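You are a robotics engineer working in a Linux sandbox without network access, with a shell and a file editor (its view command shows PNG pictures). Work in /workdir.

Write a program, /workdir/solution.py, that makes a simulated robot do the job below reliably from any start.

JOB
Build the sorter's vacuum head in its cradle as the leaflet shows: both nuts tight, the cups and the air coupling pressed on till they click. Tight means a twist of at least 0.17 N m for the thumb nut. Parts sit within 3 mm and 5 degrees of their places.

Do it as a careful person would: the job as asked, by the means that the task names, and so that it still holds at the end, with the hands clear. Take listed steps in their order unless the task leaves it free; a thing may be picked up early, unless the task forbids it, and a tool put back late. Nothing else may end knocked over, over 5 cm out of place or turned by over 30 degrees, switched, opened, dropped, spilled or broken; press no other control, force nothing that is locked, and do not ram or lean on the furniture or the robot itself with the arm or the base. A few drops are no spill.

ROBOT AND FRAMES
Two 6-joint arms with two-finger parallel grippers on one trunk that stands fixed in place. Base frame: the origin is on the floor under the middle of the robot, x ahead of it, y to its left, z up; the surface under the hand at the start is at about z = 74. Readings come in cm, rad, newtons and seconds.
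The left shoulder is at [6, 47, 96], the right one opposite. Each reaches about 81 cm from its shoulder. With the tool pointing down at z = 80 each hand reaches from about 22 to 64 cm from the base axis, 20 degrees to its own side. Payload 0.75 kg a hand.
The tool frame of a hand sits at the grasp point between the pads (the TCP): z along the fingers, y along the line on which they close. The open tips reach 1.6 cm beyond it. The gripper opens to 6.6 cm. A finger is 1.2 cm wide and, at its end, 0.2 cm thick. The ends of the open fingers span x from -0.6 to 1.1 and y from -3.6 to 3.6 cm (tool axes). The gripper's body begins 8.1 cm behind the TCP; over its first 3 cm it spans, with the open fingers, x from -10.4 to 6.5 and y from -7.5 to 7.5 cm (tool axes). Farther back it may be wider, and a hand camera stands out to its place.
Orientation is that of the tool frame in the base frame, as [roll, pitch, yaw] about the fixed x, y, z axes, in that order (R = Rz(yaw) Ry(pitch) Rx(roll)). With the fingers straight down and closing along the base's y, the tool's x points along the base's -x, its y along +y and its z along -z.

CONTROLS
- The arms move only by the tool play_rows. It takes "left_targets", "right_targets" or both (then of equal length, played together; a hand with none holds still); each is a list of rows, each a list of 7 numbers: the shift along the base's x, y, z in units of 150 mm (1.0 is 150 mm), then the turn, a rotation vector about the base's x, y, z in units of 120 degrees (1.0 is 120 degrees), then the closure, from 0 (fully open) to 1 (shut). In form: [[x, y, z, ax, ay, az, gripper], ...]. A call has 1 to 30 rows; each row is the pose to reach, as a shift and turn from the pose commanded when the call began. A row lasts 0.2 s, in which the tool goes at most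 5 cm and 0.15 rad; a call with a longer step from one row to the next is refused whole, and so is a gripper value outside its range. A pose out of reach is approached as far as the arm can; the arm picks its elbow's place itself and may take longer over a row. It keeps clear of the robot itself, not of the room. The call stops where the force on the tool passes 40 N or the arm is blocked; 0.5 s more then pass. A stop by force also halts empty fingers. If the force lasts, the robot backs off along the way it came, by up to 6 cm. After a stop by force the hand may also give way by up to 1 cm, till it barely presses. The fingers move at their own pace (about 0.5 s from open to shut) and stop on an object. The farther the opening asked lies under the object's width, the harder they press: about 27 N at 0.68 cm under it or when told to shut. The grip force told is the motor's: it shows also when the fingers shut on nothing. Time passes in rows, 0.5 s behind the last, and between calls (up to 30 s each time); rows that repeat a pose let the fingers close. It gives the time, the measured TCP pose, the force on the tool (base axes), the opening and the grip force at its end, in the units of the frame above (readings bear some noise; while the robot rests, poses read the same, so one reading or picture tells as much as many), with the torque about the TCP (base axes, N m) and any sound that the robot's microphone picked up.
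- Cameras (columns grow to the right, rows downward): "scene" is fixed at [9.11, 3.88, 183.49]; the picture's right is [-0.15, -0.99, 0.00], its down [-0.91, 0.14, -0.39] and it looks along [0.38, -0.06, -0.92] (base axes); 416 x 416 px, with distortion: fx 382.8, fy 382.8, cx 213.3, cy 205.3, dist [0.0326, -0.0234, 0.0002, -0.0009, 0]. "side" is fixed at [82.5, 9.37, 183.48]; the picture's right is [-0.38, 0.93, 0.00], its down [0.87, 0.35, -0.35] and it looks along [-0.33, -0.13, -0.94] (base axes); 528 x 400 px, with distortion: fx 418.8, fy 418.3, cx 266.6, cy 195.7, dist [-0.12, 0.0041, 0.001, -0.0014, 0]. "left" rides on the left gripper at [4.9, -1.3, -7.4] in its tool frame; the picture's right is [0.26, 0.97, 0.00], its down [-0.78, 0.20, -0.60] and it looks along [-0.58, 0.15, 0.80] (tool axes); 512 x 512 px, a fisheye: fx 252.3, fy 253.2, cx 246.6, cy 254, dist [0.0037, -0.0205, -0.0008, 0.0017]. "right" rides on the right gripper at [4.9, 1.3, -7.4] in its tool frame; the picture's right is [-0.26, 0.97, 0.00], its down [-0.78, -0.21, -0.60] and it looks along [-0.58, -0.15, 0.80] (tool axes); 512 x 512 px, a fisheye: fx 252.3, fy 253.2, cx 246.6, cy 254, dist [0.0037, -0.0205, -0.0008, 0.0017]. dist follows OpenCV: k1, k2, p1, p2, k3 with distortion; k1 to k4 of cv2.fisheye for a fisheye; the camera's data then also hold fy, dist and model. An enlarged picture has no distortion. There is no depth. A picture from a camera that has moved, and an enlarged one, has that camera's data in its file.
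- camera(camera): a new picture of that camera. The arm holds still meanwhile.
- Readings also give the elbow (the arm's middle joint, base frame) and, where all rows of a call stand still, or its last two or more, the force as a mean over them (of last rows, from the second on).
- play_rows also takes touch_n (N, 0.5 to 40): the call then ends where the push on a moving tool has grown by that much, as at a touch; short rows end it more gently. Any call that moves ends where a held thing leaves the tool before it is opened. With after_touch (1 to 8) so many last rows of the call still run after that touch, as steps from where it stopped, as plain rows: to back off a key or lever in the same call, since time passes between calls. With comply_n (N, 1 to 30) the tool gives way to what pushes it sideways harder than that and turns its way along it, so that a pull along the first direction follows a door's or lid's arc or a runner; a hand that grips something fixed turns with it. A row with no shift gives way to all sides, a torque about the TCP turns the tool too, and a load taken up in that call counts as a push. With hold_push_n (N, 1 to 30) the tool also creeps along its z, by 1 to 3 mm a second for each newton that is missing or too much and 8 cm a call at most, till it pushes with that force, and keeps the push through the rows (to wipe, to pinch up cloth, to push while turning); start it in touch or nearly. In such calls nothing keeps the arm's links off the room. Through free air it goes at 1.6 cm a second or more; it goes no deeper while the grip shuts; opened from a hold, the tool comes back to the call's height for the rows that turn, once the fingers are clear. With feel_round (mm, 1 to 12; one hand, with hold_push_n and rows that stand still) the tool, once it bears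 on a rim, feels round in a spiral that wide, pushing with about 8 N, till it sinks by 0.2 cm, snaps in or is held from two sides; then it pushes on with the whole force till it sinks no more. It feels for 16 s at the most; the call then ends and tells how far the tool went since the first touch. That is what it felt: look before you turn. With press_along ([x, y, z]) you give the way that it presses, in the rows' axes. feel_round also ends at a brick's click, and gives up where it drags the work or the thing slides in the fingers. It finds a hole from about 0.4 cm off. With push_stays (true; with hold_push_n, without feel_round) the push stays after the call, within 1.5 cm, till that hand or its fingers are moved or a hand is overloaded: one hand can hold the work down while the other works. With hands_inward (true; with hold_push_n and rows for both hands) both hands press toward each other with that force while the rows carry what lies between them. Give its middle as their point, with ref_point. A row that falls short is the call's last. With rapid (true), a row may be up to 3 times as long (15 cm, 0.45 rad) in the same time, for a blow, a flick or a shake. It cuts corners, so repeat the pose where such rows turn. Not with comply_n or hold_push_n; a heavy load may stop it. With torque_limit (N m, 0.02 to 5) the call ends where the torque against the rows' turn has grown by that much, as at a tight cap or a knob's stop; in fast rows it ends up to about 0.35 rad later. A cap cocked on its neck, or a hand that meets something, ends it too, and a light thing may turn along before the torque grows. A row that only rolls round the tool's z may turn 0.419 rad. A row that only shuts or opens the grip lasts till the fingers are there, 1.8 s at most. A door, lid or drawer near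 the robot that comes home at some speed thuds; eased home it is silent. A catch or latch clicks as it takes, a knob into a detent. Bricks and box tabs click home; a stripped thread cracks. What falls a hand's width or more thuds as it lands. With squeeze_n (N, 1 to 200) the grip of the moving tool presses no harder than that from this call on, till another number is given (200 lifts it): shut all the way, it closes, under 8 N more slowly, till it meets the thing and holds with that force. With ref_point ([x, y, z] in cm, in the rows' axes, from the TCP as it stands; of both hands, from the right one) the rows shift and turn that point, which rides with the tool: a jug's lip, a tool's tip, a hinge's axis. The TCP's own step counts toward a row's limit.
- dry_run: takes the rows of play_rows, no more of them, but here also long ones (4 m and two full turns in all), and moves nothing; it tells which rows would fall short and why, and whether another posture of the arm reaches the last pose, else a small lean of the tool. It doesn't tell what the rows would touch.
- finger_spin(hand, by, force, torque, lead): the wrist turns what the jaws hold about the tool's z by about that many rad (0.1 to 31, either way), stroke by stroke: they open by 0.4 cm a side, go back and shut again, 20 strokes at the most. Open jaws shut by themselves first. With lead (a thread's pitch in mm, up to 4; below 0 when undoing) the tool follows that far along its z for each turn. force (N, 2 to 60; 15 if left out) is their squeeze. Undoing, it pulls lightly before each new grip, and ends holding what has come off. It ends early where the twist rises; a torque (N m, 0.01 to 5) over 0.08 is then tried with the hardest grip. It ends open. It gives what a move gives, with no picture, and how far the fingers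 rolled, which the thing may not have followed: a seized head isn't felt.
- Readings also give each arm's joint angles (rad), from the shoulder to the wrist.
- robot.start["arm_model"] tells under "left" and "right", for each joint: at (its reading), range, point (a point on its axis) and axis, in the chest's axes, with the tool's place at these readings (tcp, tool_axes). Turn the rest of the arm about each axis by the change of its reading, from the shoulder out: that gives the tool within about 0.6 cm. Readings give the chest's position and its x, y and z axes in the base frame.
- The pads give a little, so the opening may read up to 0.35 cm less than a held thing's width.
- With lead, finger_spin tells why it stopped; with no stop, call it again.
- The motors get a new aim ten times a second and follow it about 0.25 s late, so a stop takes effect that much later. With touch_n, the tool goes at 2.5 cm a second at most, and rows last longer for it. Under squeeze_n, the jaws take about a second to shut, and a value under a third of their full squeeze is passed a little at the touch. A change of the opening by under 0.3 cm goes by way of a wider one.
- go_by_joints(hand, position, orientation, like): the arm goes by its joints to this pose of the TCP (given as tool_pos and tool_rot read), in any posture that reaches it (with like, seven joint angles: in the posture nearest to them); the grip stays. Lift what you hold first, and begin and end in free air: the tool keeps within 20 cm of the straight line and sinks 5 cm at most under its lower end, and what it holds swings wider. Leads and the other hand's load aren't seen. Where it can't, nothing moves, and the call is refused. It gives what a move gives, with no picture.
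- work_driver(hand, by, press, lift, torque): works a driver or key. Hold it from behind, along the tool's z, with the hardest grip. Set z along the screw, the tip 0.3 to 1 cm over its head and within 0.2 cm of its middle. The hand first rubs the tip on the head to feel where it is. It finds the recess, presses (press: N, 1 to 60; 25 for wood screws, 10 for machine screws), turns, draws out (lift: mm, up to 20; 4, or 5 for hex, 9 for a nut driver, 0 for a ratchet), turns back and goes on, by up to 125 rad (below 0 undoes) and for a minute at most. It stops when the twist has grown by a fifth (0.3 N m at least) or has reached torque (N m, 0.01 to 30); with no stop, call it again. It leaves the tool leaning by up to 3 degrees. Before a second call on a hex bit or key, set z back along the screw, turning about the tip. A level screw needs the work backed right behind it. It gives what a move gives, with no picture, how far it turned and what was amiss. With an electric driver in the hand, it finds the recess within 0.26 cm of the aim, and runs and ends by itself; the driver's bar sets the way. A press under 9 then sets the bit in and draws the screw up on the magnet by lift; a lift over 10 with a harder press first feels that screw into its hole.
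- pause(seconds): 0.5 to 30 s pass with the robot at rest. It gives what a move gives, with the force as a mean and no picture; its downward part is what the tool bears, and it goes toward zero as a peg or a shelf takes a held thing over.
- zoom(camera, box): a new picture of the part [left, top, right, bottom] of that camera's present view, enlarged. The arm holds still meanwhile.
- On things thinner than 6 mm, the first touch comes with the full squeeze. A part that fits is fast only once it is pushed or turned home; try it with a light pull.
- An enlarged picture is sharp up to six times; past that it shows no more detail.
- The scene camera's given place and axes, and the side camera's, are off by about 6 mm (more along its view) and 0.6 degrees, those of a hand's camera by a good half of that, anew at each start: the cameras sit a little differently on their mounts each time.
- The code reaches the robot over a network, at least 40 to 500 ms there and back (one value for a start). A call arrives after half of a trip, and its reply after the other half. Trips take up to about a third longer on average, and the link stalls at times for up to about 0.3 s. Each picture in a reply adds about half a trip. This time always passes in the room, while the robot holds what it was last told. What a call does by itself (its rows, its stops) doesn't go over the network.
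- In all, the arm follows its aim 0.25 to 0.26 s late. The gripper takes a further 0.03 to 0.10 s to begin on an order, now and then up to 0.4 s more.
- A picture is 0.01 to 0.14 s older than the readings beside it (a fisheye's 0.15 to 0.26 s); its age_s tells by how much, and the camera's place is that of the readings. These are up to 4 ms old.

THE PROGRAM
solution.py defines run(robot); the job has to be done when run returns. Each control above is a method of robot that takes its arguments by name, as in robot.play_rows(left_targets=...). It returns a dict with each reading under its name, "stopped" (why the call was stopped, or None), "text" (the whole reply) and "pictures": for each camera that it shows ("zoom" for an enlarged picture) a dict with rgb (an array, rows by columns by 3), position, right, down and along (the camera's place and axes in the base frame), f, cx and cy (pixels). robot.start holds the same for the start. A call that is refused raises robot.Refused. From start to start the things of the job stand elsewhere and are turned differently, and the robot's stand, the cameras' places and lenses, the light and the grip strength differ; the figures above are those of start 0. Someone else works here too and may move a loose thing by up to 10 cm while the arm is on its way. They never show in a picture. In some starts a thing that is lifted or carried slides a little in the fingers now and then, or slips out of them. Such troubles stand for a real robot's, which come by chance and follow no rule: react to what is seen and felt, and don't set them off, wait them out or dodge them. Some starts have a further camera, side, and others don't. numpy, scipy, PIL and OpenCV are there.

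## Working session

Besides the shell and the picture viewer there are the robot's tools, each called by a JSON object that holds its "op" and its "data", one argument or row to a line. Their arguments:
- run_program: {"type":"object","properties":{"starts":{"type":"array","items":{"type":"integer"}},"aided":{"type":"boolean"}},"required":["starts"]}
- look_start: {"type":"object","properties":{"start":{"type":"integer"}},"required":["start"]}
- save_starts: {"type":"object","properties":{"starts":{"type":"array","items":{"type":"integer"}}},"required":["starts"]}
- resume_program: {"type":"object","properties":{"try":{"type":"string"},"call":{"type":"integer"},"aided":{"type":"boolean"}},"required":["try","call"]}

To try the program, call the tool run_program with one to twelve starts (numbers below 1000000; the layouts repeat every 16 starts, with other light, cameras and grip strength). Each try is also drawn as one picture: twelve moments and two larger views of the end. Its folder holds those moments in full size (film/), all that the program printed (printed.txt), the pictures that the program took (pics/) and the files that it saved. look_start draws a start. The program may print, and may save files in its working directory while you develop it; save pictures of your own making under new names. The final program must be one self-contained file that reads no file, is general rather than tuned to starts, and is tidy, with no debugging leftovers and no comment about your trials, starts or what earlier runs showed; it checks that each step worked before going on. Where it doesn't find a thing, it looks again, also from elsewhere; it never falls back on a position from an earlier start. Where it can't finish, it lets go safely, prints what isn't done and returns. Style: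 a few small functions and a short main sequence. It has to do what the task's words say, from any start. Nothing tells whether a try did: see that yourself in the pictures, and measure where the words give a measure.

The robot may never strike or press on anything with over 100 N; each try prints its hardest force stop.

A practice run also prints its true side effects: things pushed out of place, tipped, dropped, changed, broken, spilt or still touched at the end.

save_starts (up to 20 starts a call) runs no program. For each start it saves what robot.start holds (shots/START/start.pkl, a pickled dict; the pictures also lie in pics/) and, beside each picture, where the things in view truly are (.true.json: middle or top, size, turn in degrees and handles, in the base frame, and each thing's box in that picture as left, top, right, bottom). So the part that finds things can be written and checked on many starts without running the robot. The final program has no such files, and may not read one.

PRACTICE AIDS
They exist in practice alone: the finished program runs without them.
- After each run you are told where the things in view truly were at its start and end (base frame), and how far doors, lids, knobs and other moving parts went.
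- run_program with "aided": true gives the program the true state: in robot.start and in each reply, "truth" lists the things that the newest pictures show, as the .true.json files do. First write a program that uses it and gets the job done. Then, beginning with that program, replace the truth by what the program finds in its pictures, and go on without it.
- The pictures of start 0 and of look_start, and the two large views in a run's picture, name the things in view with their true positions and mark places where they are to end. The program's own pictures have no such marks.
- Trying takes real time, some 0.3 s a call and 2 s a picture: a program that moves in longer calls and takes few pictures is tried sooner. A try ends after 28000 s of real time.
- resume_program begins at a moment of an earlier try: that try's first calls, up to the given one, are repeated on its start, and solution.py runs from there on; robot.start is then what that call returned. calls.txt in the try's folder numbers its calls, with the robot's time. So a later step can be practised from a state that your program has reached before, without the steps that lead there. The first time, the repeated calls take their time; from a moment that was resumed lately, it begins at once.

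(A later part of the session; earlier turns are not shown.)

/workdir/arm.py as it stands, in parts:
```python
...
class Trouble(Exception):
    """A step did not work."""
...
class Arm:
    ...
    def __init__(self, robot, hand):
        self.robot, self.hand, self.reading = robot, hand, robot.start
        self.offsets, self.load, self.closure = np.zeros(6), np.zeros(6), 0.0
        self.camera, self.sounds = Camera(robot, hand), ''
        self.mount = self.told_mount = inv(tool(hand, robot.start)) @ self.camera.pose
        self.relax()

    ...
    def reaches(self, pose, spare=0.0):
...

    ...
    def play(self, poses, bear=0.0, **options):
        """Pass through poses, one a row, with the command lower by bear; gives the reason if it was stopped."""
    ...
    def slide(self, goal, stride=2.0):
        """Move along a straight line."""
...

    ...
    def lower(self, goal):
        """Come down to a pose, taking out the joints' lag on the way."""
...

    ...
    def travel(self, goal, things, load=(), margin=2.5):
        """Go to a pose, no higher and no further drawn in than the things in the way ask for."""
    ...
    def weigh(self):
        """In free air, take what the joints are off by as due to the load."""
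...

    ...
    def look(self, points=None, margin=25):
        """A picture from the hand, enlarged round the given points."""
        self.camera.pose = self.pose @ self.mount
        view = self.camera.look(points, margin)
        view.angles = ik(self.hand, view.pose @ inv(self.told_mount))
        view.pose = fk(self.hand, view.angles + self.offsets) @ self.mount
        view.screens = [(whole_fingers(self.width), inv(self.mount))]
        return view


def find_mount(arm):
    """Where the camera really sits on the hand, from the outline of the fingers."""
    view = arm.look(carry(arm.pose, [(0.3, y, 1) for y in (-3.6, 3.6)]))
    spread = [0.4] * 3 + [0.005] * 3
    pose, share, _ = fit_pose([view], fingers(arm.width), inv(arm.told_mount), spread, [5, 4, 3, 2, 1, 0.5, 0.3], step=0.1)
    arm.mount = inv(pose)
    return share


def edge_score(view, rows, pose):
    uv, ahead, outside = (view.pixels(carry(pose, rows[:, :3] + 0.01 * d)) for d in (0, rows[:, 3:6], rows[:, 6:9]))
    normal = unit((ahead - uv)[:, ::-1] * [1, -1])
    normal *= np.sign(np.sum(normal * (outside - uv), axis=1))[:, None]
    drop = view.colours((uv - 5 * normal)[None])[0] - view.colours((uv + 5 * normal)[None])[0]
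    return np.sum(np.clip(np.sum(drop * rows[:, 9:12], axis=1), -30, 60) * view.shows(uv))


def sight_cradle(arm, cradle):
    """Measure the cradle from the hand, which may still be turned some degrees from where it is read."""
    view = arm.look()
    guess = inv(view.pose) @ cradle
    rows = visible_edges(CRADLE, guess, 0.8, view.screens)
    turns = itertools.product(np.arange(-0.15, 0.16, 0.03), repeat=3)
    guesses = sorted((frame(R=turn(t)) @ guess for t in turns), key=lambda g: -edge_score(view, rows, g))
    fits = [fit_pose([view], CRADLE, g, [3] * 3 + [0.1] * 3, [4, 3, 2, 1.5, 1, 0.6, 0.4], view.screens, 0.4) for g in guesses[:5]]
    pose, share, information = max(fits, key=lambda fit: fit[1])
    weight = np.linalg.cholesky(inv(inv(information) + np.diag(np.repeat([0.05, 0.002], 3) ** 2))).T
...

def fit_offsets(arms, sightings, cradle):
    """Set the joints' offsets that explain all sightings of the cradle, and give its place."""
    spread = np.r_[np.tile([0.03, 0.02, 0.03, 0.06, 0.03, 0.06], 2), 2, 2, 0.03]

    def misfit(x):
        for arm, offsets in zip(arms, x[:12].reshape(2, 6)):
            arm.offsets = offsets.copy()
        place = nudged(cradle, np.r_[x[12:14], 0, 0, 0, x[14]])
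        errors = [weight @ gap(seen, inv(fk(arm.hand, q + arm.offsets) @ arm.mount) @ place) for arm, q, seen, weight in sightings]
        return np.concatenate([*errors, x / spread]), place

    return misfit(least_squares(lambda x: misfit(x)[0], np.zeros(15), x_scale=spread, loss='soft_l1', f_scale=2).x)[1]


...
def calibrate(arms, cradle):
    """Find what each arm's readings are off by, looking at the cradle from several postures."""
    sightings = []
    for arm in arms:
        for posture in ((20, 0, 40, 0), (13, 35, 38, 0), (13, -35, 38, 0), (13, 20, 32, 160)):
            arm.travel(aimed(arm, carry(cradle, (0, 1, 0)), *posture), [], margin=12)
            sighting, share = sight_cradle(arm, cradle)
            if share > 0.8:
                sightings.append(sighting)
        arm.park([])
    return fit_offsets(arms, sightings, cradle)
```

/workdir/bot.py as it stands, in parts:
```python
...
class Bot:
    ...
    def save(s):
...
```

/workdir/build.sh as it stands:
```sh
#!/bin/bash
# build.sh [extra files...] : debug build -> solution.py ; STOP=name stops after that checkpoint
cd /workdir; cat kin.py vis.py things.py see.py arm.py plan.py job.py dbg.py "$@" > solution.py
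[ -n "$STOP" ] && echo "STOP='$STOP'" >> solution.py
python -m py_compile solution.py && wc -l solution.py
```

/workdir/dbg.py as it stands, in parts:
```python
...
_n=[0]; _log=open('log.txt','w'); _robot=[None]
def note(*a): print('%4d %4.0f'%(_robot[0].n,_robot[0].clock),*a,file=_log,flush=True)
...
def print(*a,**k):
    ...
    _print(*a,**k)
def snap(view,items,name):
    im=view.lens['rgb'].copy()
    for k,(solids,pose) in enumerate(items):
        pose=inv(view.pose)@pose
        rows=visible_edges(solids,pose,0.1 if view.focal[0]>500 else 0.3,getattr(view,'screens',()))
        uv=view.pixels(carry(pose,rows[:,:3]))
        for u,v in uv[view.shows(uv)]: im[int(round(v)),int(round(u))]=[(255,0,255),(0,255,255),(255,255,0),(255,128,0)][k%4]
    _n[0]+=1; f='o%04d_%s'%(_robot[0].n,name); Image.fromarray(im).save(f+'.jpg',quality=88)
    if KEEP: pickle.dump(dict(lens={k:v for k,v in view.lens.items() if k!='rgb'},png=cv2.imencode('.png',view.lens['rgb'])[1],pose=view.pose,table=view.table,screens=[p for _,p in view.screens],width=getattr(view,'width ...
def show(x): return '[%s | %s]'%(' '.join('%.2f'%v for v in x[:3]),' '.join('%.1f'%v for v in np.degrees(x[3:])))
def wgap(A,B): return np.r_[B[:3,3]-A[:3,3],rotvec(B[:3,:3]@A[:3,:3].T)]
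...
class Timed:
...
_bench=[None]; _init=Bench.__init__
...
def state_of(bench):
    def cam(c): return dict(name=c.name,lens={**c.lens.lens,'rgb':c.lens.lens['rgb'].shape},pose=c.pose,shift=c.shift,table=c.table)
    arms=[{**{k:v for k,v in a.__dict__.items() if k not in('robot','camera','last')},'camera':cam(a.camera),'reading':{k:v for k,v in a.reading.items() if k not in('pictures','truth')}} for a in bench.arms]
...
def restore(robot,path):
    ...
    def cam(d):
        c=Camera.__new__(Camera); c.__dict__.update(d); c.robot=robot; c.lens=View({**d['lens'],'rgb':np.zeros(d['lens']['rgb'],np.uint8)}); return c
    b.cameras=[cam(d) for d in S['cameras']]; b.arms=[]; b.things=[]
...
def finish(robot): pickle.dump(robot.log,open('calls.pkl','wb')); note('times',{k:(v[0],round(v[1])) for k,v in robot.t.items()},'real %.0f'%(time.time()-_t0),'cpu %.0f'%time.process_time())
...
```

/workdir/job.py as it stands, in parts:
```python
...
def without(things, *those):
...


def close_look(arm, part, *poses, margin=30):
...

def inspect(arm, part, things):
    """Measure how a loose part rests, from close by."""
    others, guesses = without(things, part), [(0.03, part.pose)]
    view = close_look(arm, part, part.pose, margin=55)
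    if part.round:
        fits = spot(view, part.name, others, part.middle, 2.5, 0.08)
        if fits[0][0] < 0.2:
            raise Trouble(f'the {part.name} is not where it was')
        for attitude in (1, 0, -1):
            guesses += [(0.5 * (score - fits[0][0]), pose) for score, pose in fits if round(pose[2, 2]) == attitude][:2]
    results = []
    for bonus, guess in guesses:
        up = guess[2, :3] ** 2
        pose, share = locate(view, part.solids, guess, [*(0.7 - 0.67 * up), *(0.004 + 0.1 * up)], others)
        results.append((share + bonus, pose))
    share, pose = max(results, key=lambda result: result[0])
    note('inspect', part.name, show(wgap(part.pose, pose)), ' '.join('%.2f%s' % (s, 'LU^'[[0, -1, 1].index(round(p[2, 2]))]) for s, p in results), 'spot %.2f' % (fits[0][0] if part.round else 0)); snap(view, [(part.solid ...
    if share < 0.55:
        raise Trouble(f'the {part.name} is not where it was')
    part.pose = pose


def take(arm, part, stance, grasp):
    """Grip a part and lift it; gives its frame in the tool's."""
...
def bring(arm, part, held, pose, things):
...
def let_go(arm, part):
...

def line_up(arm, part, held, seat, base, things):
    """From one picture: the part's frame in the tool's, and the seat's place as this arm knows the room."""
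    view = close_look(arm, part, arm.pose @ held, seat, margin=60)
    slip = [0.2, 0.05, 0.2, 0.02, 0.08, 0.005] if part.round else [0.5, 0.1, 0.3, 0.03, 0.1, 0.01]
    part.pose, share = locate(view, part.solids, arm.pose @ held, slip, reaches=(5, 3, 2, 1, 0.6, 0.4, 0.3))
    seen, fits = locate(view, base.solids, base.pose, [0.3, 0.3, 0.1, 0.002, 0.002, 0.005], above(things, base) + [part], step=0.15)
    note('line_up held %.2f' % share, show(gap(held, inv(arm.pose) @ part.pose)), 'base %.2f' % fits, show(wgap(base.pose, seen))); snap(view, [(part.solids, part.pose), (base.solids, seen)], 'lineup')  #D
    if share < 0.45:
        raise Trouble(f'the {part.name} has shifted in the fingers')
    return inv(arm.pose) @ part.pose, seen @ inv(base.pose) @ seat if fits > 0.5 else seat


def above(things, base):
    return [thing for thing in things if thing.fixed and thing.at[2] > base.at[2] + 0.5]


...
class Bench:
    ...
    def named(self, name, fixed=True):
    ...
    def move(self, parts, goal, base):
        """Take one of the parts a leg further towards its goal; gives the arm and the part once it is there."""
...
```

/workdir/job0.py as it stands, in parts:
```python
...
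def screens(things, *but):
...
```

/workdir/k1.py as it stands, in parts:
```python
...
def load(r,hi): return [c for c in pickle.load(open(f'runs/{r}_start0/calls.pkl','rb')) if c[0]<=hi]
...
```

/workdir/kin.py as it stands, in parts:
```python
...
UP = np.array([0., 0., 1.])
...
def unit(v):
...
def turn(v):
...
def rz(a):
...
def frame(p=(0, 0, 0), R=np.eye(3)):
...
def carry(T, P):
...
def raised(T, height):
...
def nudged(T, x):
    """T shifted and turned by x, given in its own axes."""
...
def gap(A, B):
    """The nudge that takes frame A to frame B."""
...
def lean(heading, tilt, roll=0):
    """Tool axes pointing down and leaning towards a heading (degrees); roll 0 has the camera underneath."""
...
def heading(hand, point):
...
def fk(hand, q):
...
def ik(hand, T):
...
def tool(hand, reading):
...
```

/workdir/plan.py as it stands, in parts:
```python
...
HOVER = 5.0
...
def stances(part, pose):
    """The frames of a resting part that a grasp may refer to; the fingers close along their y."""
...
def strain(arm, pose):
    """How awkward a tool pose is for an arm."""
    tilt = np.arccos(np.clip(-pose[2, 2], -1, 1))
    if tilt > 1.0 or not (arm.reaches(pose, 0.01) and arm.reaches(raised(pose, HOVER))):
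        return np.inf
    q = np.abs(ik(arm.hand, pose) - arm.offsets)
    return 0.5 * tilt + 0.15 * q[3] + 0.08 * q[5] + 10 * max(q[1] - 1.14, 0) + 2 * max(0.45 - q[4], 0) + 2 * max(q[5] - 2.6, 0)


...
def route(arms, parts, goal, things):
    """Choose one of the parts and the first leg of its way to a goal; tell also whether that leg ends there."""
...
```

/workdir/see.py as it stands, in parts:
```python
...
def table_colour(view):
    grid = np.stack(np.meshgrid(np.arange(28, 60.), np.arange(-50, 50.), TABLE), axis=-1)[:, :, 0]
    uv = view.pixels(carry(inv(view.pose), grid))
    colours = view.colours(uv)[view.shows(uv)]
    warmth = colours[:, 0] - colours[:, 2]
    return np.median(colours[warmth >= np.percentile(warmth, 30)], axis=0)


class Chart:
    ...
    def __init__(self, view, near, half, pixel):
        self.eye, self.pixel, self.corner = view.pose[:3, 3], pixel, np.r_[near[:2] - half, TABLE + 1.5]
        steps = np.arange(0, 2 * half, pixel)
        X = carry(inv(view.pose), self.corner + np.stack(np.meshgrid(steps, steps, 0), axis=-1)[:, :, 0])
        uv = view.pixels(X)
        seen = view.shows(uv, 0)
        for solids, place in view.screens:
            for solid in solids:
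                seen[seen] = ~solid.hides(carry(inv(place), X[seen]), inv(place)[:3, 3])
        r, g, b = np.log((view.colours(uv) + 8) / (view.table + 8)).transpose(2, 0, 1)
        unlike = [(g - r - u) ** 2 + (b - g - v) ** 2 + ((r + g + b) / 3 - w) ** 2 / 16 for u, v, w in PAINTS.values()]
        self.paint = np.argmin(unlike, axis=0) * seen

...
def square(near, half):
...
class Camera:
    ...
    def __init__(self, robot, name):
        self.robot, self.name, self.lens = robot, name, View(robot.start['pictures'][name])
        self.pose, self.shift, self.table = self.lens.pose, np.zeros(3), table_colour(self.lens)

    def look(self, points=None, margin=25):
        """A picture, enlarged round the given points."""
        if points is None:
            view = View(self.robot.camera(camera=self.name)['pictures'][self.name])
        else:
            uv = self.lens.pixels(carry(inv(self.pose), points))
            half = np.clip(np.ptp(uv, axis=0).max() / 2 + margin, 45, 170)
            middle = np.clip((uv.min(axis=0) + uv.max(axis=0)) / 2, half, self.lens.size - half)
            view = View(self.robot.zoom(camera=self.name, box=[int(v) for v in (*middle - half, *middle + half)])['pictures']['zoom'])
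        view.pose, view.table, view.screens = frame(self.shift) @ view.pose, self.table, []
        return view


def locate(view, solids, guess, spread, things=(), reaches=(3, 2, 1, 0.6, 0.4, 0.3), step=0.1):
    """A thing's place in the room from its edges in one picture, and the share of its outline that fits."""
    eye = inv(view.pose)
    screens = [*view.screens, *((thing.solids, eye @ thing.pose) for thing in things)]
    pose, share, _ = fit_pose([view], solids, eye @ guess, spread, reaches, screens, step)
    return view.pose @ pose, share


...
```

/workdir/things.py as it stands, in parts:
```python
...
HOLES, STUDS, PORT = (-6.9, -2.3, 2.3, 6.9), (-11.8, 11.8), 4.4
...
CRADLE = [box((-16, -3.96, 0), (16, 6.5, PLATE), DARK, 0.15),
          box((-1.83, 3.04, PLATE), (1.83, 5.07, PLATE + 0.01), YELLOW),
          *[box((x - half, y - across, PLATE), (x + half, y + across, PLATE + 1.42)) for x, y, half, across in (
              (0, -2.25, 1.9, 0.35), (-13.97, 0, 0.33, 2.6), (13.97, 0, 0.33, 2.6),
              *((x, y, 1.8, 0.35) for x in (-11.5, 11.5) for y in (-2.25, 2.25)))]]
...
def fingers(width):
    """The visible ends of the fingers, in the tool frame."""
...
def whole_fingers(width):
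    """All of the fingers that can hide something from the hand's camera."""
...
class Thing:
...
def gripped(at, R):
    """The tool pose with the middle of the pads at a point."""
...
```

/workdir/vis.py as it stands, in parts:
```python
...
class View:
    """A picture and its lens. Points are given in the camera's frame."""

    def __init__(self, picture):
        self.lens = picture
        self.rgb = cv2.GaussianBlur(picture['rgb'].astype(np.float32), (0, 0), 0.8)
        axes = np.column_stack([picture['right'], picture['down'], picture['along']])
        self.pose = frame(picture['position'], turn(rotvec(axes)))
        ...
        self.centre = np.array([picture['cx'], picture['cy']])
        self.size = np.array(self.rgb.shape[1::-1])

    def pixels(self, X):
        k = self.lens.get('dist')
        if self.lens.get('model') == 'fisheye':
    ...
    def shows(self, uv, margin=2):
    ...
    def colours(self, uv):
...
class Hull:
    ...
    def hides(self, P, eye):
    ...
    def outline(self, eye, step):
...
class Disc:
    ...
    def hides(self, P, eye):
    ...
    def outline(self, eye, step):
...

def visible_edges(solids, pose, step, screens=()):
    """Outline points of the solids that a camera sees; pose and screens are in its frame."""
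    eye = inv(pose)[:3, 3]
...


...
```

View /workdir/pics/a.png

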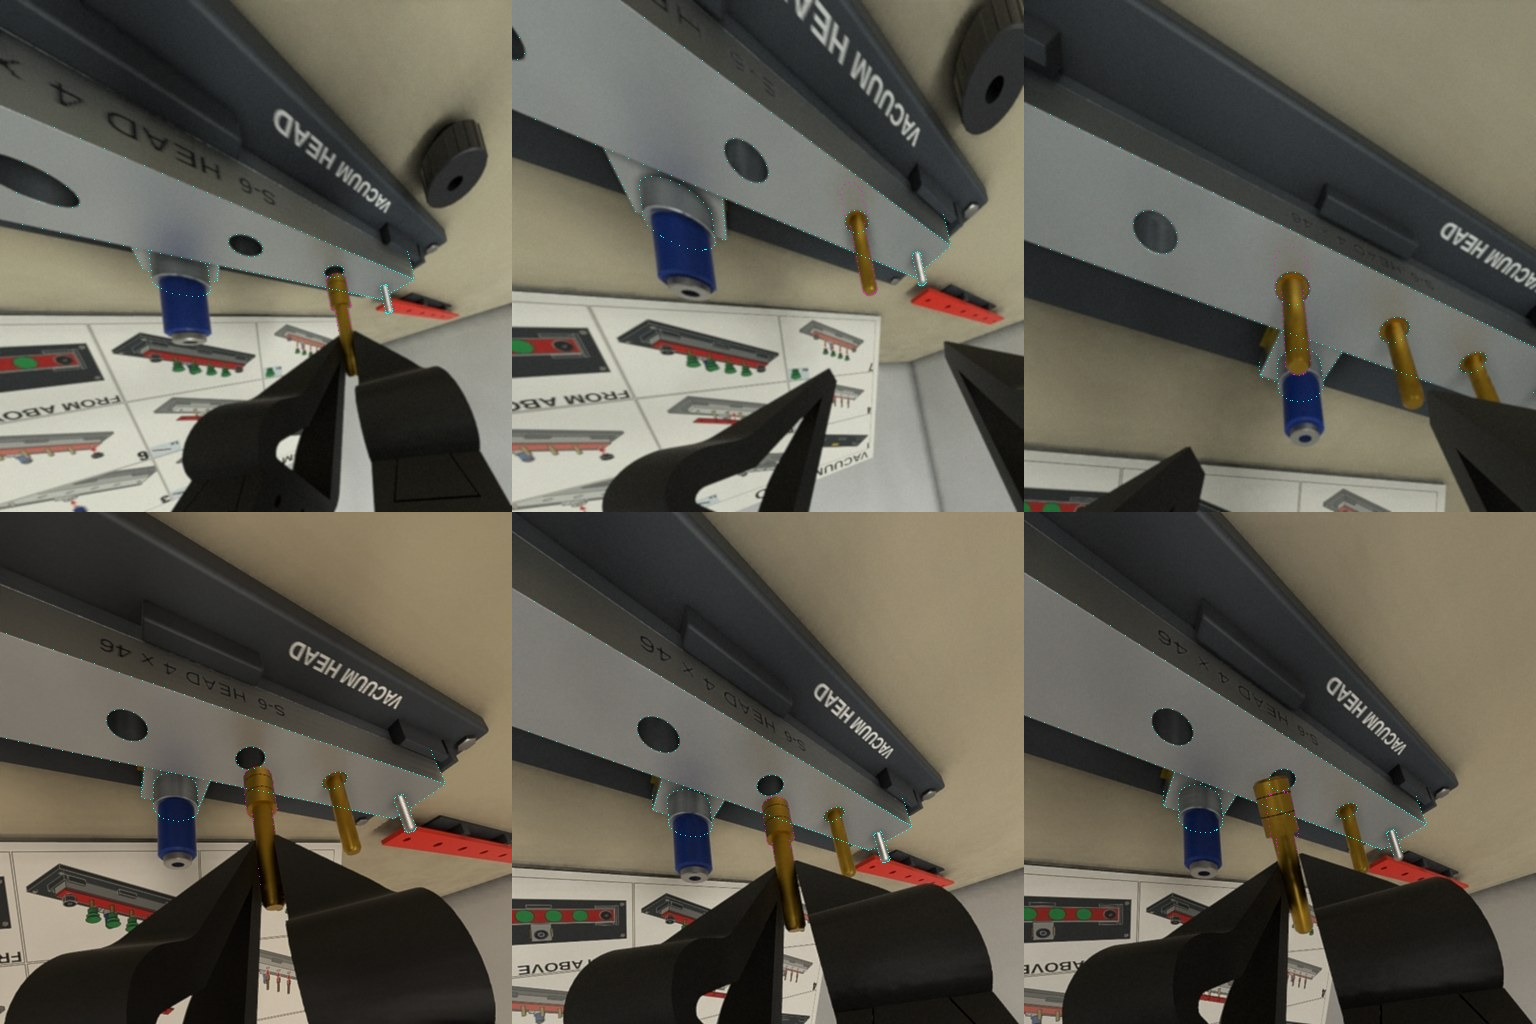

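```bash
cd /workdir && cp vis.py old_vis2.py && cp job.py old_job1.py && cp arm.py old_arm3.py && cp see.py old_see1.py && python - <<'E'
import pickle,numpy as np
np.set_printoptions(precision=2,suppress=True,linewidth=170)
L=pickle.load(open('runs/026_start2/calls.pkl','rb'))
for n,k,kw,out in L:
    if 123<=n<=131 or 196<=n<=203:
        if k in('play_rows','go_by_joints'): print(n,k,len(kw.get('right_targets',[])),out['clock'],np.degrees(out['right_joint angles']).round(1),out['right_tool_pos'],out['right_wrist_force'])
E
sed -n 1,2p runs/026_start2/log.txt | cut -c1-250; sed -n 1,1p runs/026_start1/log.txt | cut -c1-250
python - <<'E'
exec(open('/workdir/kin.py').read()); exec(open('/workdir/vis.py').read()); exec(open('/workdir/things.py').read())
np.set_printoptions(precision=0,suppress=True,linewidth=170)
for name,at in (('h1',(57,6.9,79.8)),('h2',(57,2.3,79.8)),('h3',(57,-2.3,79.8)),('h4',(57,-6.9,79.8)),('port',(61.4,0,79.4)),('cup1',(57,6.9,82.4))):
    at=np.array(at); print(name,[(t,*np.degrees(ik('right',gripped(at,lean(heading('right',at),t)))[[1,4]]).round().astype(int).tolist()) for t in range(15,65,5)])
E
```

```text
123 play_rows 2 197.4 [43.9 60.7  0.  37.   0.3 47.6  3.6] [56.51, 1.74, 85.1] [1.6, 2.1, 1.7]
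124 play_rows 3 198.6 [43.6 61.8  0.  37.3  0.3 46.4  4.1] [56.8, 1.46, 83.76] [-0.3, 0.8, 1.0]
126 play_rows 3 200.3 [42.8 68.9  0.  18.7  1.9 63.2  2. ] [56.84, 0.9, 85.06] [-13.3, -12.4, 5.2]
127 play_rows 2 201.3 [43.  68.6  0.  23.3  1.2 60.   2.3] [56.59, 0.68, 82.83] [4.3, 2.9, 16.3]
128 play_rows 11 204.1 [43.  68.9  0.  22.4  1.2 61.5  2.4] [56.38, 0.53, 82.83] [-4.8, -6.2, 9.4]
129 go_by_joints 0 204.9 [43.  69.5  0.  21.1  1.2 62.4  2.5] [56.38, 0.53, 82.83] [-4.3, -5.1, 9.0]
130 play_rows 3 214.2 [43.5 63.7  0.  32.9  1.  56.3  2.7] [55.4, 0.35, 82.75] [9.7, 11.3, 10.0]
131 go_by_joints 0 215.2 [43.7 65.5  0.  29.2  0.5 58.9  2.9] [55.46, 0.5, 82.71] [-10.2, -8.5, 11.6]
196 play_rows 3 324.5 [43.6 61.8  0.  36.7  0.2 46.6  3.9] [56.9, 1.6, 84.17] [2.4, 2.1, 2.9]
198 play_rows 2 325.7 [43.1 67.5  0.  25.1  1.5 55.9  2.7] [57.15, 1.41, 83.64] [-10.4, -9.8, 1.2]
199 play_rows 2 326.7 [43.1 69.5  0.  21.8  1.6 57.8  2.4] [57.18, 1.42, 83.15] [-11.7, -11.4, 1.6]
200 play_rows 11 329.5 [43.2 69.8  0.  23.8  1.6 54.6  2.4] [57.19, 1.74, 81.9] [-9.1, -8.0, 5.0]
201 go_by_joints 0 330.4 [43.2 69.3  0.  21.   1.6 56.5  2.4] [57.5, 2.06, 84.23] [-13.3, -12.8, 3.7]
202 play_rows 3 348.5 [43.9 69.2  0.  24.2 -1.2 51.8  6.8] [57.74, 2.37, 82.94] [6.1, 6.3, 10.9]
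203 go_by_joints 0 349.4 [43.9 69.5  0.  21.9 -1.2 53.4  6.9] [57.87, 2.47, 83.84] [-0.2, -0.5, 1.1]
  30   71 cradle [57.11 -0.2  74.  ] [array([-0.64,  0.55,  0.  ]), array([-0.14, -0.45,  0.  ])] [array([ 0.1,  0.2, -0.3, -0.5, -0.3,  5. ]), array([ 1. ,  0.3, -0.2, -4. , -0.2,  2.3])]
  48   71 furnish leaflet [72.61 -2.42 74.  ] 0.85
  31   86 cradle [56.81  0.49 74.  ] [array([0.81, 0.99, 0.  ]), array([0.06, 0.99, 0.  ])] [array([ 0.1, -0.1,  0.4,  1.1,  0.9,  2.4]), array([-1. , -0.2,  0.2,  3.8, -0.3, -3. ])]
h1 [(15, 75, 78), (20, 76, 73), (25, 76, 68), (30, 77, 62), (35, 78, 56), (40, 79, 50), (45, 69, 33), (50, 66, 22), (55, 64, 12), (60, 63, 3)]
h2 [(15, 75, 79), (20, 75, 73), (25, 76, 68), (30, 77, 62), (35, 65, 44), (40, 61, 32), (45, 58, 22), (50, 57, 13), (55, 56, 4), (60, 56, 5)]
h3 [(15, 75, 79), (20, 75, 73), (25, 64, 56), (30, 59, 44), (35, 55, 34), (40, 53, 24), (45, 52, 15), (50, 51, 6), (55, 51, 3), (60, 51, 11)]
h4 [(15, 66, 70), (20, 59, 57), (25, 54, 46), (30, 51, 37), (35, 49, 27), (40, 47, 18), (45, 46, 9), (50, 46, 1), (55, 46, 8), (60, 47, 16)]
port [(15, 76, 78), (20, 76, 73), (25, 76, 67), (30, 77, 62), (35, 78, 56), (40, 68, 38), (45, 64, 27), (50, 62, 17), (55, 60, 7), (60, 60, 1)]
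cup1 [(15, 73, 81), (20, 73, 75), (25, 74, 70), (30, 75, 64), (35, 75, 58), (40, 76, 53), (45, 67, 36), (50, 63, 24), (55, 61, 14), (60, 60, 5)]
```

```bash
cd /workdir && python - <<'E'
import re
s=open('vis.py').read()
i=s.index('def visible_edges')
s=s[:i]+'''def visible_edges(view, solids, pose, step, things=()):
    """The outline points of the solids that neither they, the fingers nor other things hide."""
    eye = inv(pose) @ view.pose[:, 3]
    parts = [(solid.outline(eye[:3], step), solid.hue) for solid in solids if solid.hue is not None]
    rows = np.vstack([np.hstack([outline, np.tile(hue, (len(outline), 1))]) for outline, hue in parts])
    rows = rows[view.shows(view.pixels(carry(pose, rows[:, :3])), 3)]
    for others, place in [(solids, pose), *view.screens, *((thing.solids, thing.pose) for thing in things)]:
        there = inv(place) @ pose
        for solid in others:
            rows = rows[~solid.hides(carry(there, rows[:, :3]), (there @ eye)[:3])]
    return rows


def in_picture(view, pose, rows):
    """Where outline points show, and the outward normal there."""
    uv, ahead, outside = (view.pixels(carry(pose, rows[:, :3] + 0.01 * d)) for d in (0, rows[:, 3:6], rows[:, 6:9]))
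    normal = unit((ahead - uv)[:, ::-1] * [1, -1])
    return uv, normal * np.sign(np.sum(normal * (outside - uv), axis=1))[:, None]


Match = collections.namedtuple('Match', 'view points normal found contrast width')


def match_edges(view, pose, rows, reach):
    """Look for an edge within reach of each outline point."""
    uv, normal = in_picture(view, pose, rows)
    width = max(1.5, reach * view.focal[0] / np.median(norm(carry(pose, rows[:, :3]) - view.pose[:3, 3], axis=1)))
    offsets = np.arange(-np.ceil(width) - 2, np.ceil(width) + 2.1, 0.5)
    profile = view.colours(uv[:, None] + normal[:, None] * offsets[:, None])
    drop, offsets = profile[:, :-4] - profile[:, 4:], offsets[2:-2]
    hue = rows[:, None, 9:12]
    contrast = np.where(np.any(hue, axis=2), np.sum(drop * hue, axis=2), norm(drop, axis=2))
    peaks = (contrast[:, 1:-1] >= contrast[:, :-2]) & (contrast[:, 1:-1] > contrast[:, 2:])
    merit = np.sqrt(np.maximum(contrast[:, 1:-1], 0)) * peaks * np.exp(-0.7 * (offsets[1:-1] / width) ** 2)
    best, every = merit.argmax(axis=1) + 1, np.arange(len(rows))
    before, peak, after = (contrast[every, best + d] for d in (-1, 0, 1))
    shift = offsets[best] + 0.25 * np.clip((after - before) / np.maximum(2 * peak - before - after, 1e-6), -1, 1)
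    return Match(view, rows[:, :3], normal, uv + normal * shift[:, None], peak * (merit.max(axis=1) > 0), np.full(len(rows), width))


def misfit(matches, pose):
    return np.concatenate([np.sum(m.normal * (m.view.pixels(carry(pose, m.points)) - m.found), axis=1) for m in matches])


Fix = collections.namedtuple('Fix', 'pose share information')


def locate(views, solids, guess, spread, things=(), reach=0.6, step=0.1):
    """Fit a thing's pose to its edges in the pictures; share is how much of its outline is then in place.

    spread: how far the guess may be off along and about the thing's axes; reach: how far to look for edges at first."""
    pose, prior = guess, np.diag(1 / np.square(spread))
    for reach in np.geomspace(reach, 0.06, 4 + int(3 * reach ** 0.5 + 0.5)):
        outlines = [(view, visible_edges(view, solids, pose, step, things)) for view in views]
        matches = [match_edges(view, pose, rows, reach) for view, rows in outlines if len(rows) > 5]
        if not matches:
            return Fix(guess, 0.0, prior)
        width = np.concatenate([m.width for m in matches])
        trust = np.clip((np.concatenate([m.contrast for m in matches]) - 3) / 12, 0, 1)
        error = misfit(matches, pose)
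        J = np.column_stack([(misfit(matches, nudged(pose, d)) - error) * 1e4 for d in np.eye(6) * 1e-4])
        x, off = np.zeros(6), gap(guess, pose)
        for tight in (1.0, 0.6, 0.4, 0.3, 0.3):
            scale = np.maximum(tight * width, 0.8)
            weight = trust / (1 + ((error + J @ x) / scale) ** 2) ** 2 / scale ** 2 * min(1, 60 / len(error))
            information = J.T @ (J * weight[:, None]) + prior
            x = -np.linalg.solve(information, J.T @ (weight * error) + prior @ off)
        pose = nudged(pose, x)
    return Fix(pose, np.mean((np.abs(error + J @ x) < np.maximum(0.3 * width, 1.0)) * (trust > 0.2)), information)
'''
s=s.replace('''"""A picture and its lens. Points are given in the camera's frame."""''','''"""A picture, its lens and its place. Screens are solids, each with its pose, that hide what is behind them."""''')
s=s.replace('''        self.size = np.array(self.rgb.shape[1::-1])

    def pixels(self, X):
        k = self.lens.get('dist')''','''        self.size, self.screens = np.array(self.rgb.shape[1::-1]), []

    def pixels(self, points):
        X, k = (points - self.pose[:3, 3]) @ self.pose[:3, :3], self.lens.get('dist')''')
open('vis.py','w').write(s)

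s=open('see.py').read()
s=s.replace("uv = view.pixels(carry(inv(view.pose), grid))","uv = view.pixels(grid)")
s=s.replace("X = carry(inv(view.pose), self.corner + np.stack(np.meshgrid(steps, steps, 0), axis=-1)[:, :, 0])","X = self.corner + np.stack(np.meshgrid(steps, steps, 0), axis=-1)[:, :, 0]")
s=s.replace("seen[seen] = ~solid.hides(carry(inv(place), X[seen]), inv(place)[:3, 3])","seen[seen] = ~solid.hides(carry(inv(place), X[seen]), carry(inv(place), self.eye))")
s=s.replace("self.pose, self.shift, self.table = self.lens.pose, np.zeros(3), table_colour(self.lens)","self.shift, self.table = np.zeros(3), table_colour(self.lens)")
s=s.replace("uv = self.lens.pixels(carry(inv(self.pose), points))","uv = self.lens.pixels(points)")
s=s.replace("view.pose, view.table, view.screens = frame(self.shift) @ view.pose, self.table, []","view.pose, view.table = frame(self.shift) @ view.pose, self.table")
i=s.index('def locate'); j=s.index('def find')
s=s[:i]+s[j:]
open('see.py','w').write(s)

s=open('arm.py').read()
s=s.replace("inv(tool(hand, robot.start)) @ self.camera.pose","inv(tool(hand, robot.start)) @ self.camera.lens.pose")
s=s.replace("self.camera.pose = self.pose @ self.mount","self.camera.lens.pose = self.pose @ self.mount")
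s=s.replace("view.screens = [(whole_fingers(self.width), inv(self.mount))]","view.screens = [(whole_fingers(self.width), view.pose @ inv(self.mount))]")
i=s.index('def find_mount'); j=s.index('def fit_offsets')
s=s[:i]+'''def find_mount(arm):
    """Where the camera really sits on the hand, from the outline of the fingers."""
    view = arm.look(carry(arm.pose, [(0.3, y, 1) for y in (-3.6, 3.6)]))
    view.screens = []
    arm.mount = inv(locate([view], fingers(arm.width), arm.pose, [0.4] * 3 + [0.005] * 3, reach=0.9).pose) @ view.pose


def edge_score(view, rows, pose):
    uv, normal = in_picture(view, pose, rows)
    drop = view.colours((uv - 5 * normal)[None])[0] - view.colours((uv + 5 * normal)[None])[0]
    return np.sum(np.clip(np.sum(drop * rows[:, 9:12], axis=1), -30, 60) * view.shows(uv))


def sight_cradle(arm, cradle):
    """Measure the cradle from the hand, which may still be turned some degrees from where it is read."""
    view = arm.look()
    rows = visible_edges(view, CRADLE, cradle, 0.8)
    guesses = [view.pose @ frame(R=turn(t)) @ inv(view.pose) @ cradle for t in itertools.product(np.arange(-0.15, 0.16, 0.03), repeat=3)]
    guesses.sort(key=lambda guess: -edge_score(view, rows, guess))
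    fixes = [locate([view], CRADLE, guess, [3] * 3 + [0.1] * 3, reach=1.8, step=0.4) for guess in guesses[:5]]
    pose, share, information = max(fixes, key=lambda fix: fix.share)
    weight = np.linalg.cholesky(inv(inv(information) + np.diag(np.repeat([0.05, 0.002], 3) ** 2))).T
    return (arm, view.angles, inv(view.pose) @ pose, weight), share


'''+s[j:]
s=s.replace('''    def misfit(x):
        for arm, offsets''','''    def errors_and_place(x):
        for arm, offsets''').replace("return misfit(least_squares(lambda x: misfit(x)[0], np.zeros(15), x_scale=spread, loss='soft_l1', f_scale=2).x)[1]",
"best = least_squares(lambda x: errors_and_place(x)[0], np.zeros(15), x_scale=spread, loss='soft_l1', f_scale=2)\n    return errors_and_place(best.x)[1]")
s=s.replace('''            if share > 0.8:
                sightings''','''            note('sight', arm.hand, '%.2f' % share)  #D
            if share > 0.8:
                sightings''')
open('arm.py','w').write(s)

s=open('plan.py').read()
s=s.replace("return 0.5 * tilt + 0.15 * q[3] + 0.08 * q[5] + 10 * max(q[1] - 1.14, 0) + 2 * max(0.45 - q[4], 0) + 2 * max(q[5] - 2.6, 0)",
"margins = [q[1] - 1.14, 0.85 - q[2], 0.45 - q[4], q[5] - 2.6]\n    return 0.5 * tilt + 0.15 * q[3] + 0.08 * q[5] + np.maximum(margins, 0) @ [10, 2, 2, 2]")
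open('plan.py','w').write(s)

s=open('dbg.py').read()
i=s.index('def snap'); j=s.index('def show')
s=s[:i]+'''def snap(views,items,name):
    ims=[]
    for view in views:
        im=view.lens['rgb'].copy()
        for k,(solids,pose) in enumerate(items):
            rows=visible_edges(view,solids,pose,0.1 if view.focal[0]>500 else 0.3,[type('T',(),dict(solids=s,pose=p)) for s,p in items if s is not solids])
            uv=view.pixels(carry(pose,rows[:,:3]))
            for u,v in uv[view.shows(uv)]: im[int(round(v)),int(round(u))]=[(255,0,255),(0,255,255),(255,255,0),(255,128,0)][k%4]
        ims.append(cv2.resize(im,(512,512)))
    _n[0]+=1; f='o%04d_%s'%(_robot[0].n,name); Image.fromarray(np.hstack(ims)).save(f+'.jpg',quality=88)
    if KEEP: pickle.dump(dict(views=[dict(lens={k:v for k,v in view.lens.items() if k!='rgb'},png=cv2.imencode('.jpg',view.lens['rgb'],[1,96])[1],pose=view.pose,table=view.table,screens=[(2*s[0].pieces[0][:,1].min()+0.16,p) for s,p in view.screens]) for view in views],poses=[p for _,p in items],things=[(t.name,t.pose,t.fixed) for t in _bench[0].things]),open(f+'.pkl','wb'))
'''+s[j:]
s=s.replace("pose=c.pose,shift","pose=c.lens.pose,shift").replace("np.zeros(d['lens']['rgb'],np.uint8)}); return c","np.zeros(d['lens']['rgb'],np.uint8)}); c.lens.pose=d['pose']; return c")
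open('dbg.py','w').write(s)
E
ls runs/026_start*/state*; df -h . | tail -1; du -sh runs
```

```text
runs/026_start0/state0049.pkl
runs/026_start0/state0070.pkl
runs/026_start0/state0094.pkl
runs/026_start0/state0115.pkl
runs/026_start0/state0136.pkl
runs/026_start1/state0049.pkl
runs/026_start1/state0070.pkl
runs/026_start1/state0094.pkl
runs/026_start1/state0116.pkl
runs/026_start1/state0430.pkl
runs/026_start2/state0048.pkl
runs/026_start2/state0069.pkl
runs/026_start2/state0092.pkl
runs/026_start2/state0113.pkl
runs/026_start2/state0289.pkl
/dev/vda        252G  2.6G   79G   4% /
1.1G	runs
```

```bash
cd /workdir && python - <<'E'
s=open('vis.py').read()
s=s.replace('''    def pixels(self, points):''','''    def move(self, T):
        self.pose, self.screens = T @ self.pose, [(solids, T @ pose) for solids, pose in self.screens]

    def pixels(self, points):''')
open('vis.py','w').write(s)
s=open('job.py').read()
s=s.replace("pose, share = locate(view, part.solids, guess, [*(0.7 - 0.67 * up), *(0.004 + 0.1 * up)], others)","pose, share, _ = locate([view], part.solids, guess, [*(0.7 - 0.67 * up), *(0.004 + 0.1 * up)], others, 0.8)")
s=s.replace("snap(view, [(part.solids, pose)], 'inspect')","snap([view], [(part.solids, pose)], 'inspect')")
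i=s.index('def line_up'); j=s.index('def above')
s=s[:i]+'''def watch(arm, target, things):
    """Bring a hand to where its camera sees a point from the side."""
    towards = heading(arm.hand, target)
    arm.travel(frame(target + rz(np.radians(towards)) @ [-17, 0, 9], lean(towards, 20)), things)


def measure(arms, part, guesses, spread, base, things, reach):
    """Where a part is against its base, from both hands' pictures."""
    others = without(above(things, base), part)
    views = [close_look(arm, part, *guesses) for arm in arms]
    for view, other in zip(views, arms[::-1]):
        view.screens.append((whole_fingers(other.width), other.pose))
        seen = locate([view], base.solids, base.pose, [0.3, 0.3, 0.2, 0.002, 0.002, 0.004], others + [Thing(part.name, guesses[0])], step=0.12)
        note('   base %.2f' % seen.share, show(wgap(base.pose, seen.pose)))  #D
        if seen.share > 0.5:
            view.move(base.pose @ inv(seen.pose))
    fix = max((locate(views, part.solids, guess, spread, others + [base], reach) for guess in guesses), key=lambda fix: fix.share)
    snap(views, [(part.solids, fix.pose), (base.solids, base.pose)], 'measure')  #D
    return fix


'''+s[j:]
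open('job.py','w').write(s)
E
cat > exp10.py <<'E'

def foot(arm,held,seat): return (arm.pose@held)[:3,3]-seat[:3,3]
def polar(arm,seat,v): return rz(-np.radians(heading(arm.hand,seat[:3,3])))@v
def servoA(arm,goal):
    q=arm.angles; arm.weigh(); arm.turning=q.copy(); arm.play([goal]*2)
def servoB(arm,goal,held):
    q=arm.angles; arm.weigh(); arm.turning=q.copy()
    p=lambda q:(fk(arm.hand,q)@held)[:2,3]
    J=np.column_stack([(p(q+1e-4*np.eye(6)[i])-p(q))*1e4 for i in (0,4)])
    d=np.linalg.solve(J,(goal@held)[:2,3]-p(q)); q[[0,4]]+=d
    for i,di in zip((0,4),d):
        if abs(di)>0.0006: arm.ways[i]=np.sign(di)
    arm.play([fk(arm.hand,q)]*2)
def run(robot):
    robot=Timed(robot); s=robot.start; 
    import glob
    key=min(STATES,key=lambda k:norm(np.array(pickle.load(open(k,'rb'))['arms'][1]['reading']['right_tool_pos'])-s['right_tool_pos']))
    b=restore(robot,key); note(key)
    base=b.named('block')[0]; things=b.things
    try:
      for x in (HOLES[0],HOLES[1]):
        seat=base.pose@frame((x,0,0.8))
        part,(_,arm,grasp,source,target),last=route(b.arms,b.named('stem',False),seat,things); other=without(b.arms,arm)[0]
        note('route',arm.hand,np.degrees(ik(arm.hand,target@grasp)).round(),last)
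        arm.travel(raised(source@grasp,HOVER),things); inspect(arm,part,things)
        stance=min(stances(part,part.pose),key=lambda st:norm(gap(source,st)[3:]))
        held=take(arm,part,stance,grasp); seat=target; rise=1.8
        bring(arm,part,held,raised(seat,rise+3.5),things); watch(other,seat[:3,3]+2*UP,things)
        def look(tag):
            global held
            fix=measure([arm,other],part,[arm.pose@H[0]],[0.3,0.2,0.3,0.03,0.1,0.005],base,things,0.6)
            new=inv(arm.pose)@fix.pose; 
            note(tag,'%.2f'%fix.share,'slip',show(gap(H[0],new)),'foot',polar(arm,seat,fix.pose[:3,3]-seat[:3,3])-rise*UP,'tilt',np.degrees(polar(arm,seat,fix.pose[:3,2]))[:2]); H[0]=new
        H=[held]
        for k,off in enumerate([(0,0),(0,0),(0.15,0),(-0.15,0),(0,0.15),(0.3,0),(-0.3,0),(0,0)]):
            arm.lower(raised(seat,rise+1.5)@inv(H[0])); look('hover')
            aim=frame(rz(np.radians(heading(arm.hand,seat[:3,3])))@[*off,0])@seat
            goal=raised(aim,rise+0.45)@inv(H[0])
            if not arm.reaches(goal): note('unreachable')
            arm.lower(goal); E=[polar(arm,seat,foot(arm,H[0],aim))-rise*UP]
            for _ in range(3):
                servoA(arm,goal) if k%2 else servoB(arm,goal,H[0]); E.append(polar(arm,seat,foot(arm,H[0],aim))-rise*UP)
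            note('trial',off,'A' if k%2 else 'B',*E); look('near'); 
            arm.weigh(); arm.turning=arm.angles; arm.goal=arm.pose; top=arm.goal; z0=foot(arm,H[0],seat)[2]-rise
            for dz in (0.1,-0.15,-0.4,-0.65,-0.9):
                arm.play([raised(top,dz-z0)]); note('   step',dz,polar(arm,seat,foot(arm,H[0],seat))-rise*UP,polar(arm,seat,arm.force).round())
            look('down')
            if k==7 and foot(arm,H[0],seat)[2]<rise-0.3: break
            arm.slide(raised(top,3))
        else: raise Trouble('not in')
        let_go(arm,part)
        fix=measure([arm,other],part,[seat],[0.15,0.15,0.3,0.04,0.04,0.005],base,things,0.4); note('seated %.2f'%fix.share,show(gap(seat,fix.pose)))
        part.pose=seat; part.fixed=True
    except Trouble as t: print(t)
    finish(robot)
STATES=['/workdir/runs/026_start0/state0094.pkl','/workdir/runs/026_start1/state0094.pkl','/workdir/runs/026_start2/state0092.pkl']
E
./build.sh exp10.py
```

```text
1407 solution.py
```

{"op": "resume_program", "data": {
  "try": "026_start1",
  "call": 94
}}

```text
start 1: the program ran to its end; ended at 398 s after 163 calls; force stops 0; side effects: vac stem is still touched; picture: runs/027_start1/film.png
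truly, at the start (base frame, cm): manifold block middle [38.5, 10.1, 76.4], turned -155.0 degrees; brass stem middle [63.0, -23.0, 77.3], turned -90.0 degrees; brass stem middle [63.0, -27.5, 77.3], turned -90.0 degrees; brass stem middle [63.0, -32.0, 77.3], turned -90.0 degrees; brass stem middle [63.0, -36.5, 77.3], turned -90.0 degrees; keeper plate middle [63.0, 33.0, 75.8], turned -90.0 degrees; suction cup middle [67.9, -15.8, 75.3], turned -117.0 degrees; suction cup middle [48.8, -10.1, 75.3], turned -94.0 degrees; suction cup middle [60.0, -47.9, 75.3], turned -33.0 degrees; suction cup middle [72.5, -28.1, 75.3], turned -12.0 degrees; thumb nut middle [41.8, -21.5, 75.1], turned -39.0 degrees; thumb nut middle [42.4, -10.4, 75.1], turned -20.0 degrees; air coupling middle [31.7, -29.0, 76.1], turned 118.0 degrees
truly, at the end (base frame, cm): manifold block middle [59.0, -0.1, 77.6], turned -90.0 degrees; brass stem middle [63.0, -23.0, 77.3], turned -90.0 degrees; brass stem middle [63.0, -27.5, 77.3], turned -90.0 degrees; brass stem middle [63.0, -32.0, 77.3], turned -90.0 degrees; brass stem middle [56.9, 6.9, 84.7], turned -123.0 degrees; keeper plate middle [63.0, 33.0, 75.8], turned -90.0 degrees; suction cup middle [67.9, -15.8, 75.3], turned -117.0 degrees; suction cup middle [48.8, -10.1, 75.3], turned -94.0 degrees; suction cup middle [60.0, -47.9, 75.3], turned -33.0 degrees; suction cup middle [72.5, -28.1, 75.3], turned -12.0 degrees; thumb nut middle [41.8, -21.5, 75.1], turned -39.0 degrees; thumb nut middle [42.4, -10.4, 75.1], turned -20.0 degrees; air coupling middle [61.4, -0.1, 78.8], turned -67.0 degrees; leaflet middle [84.6, 6.4, 87.3], turned -84.0 degrees
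[257 t=398] not in
```

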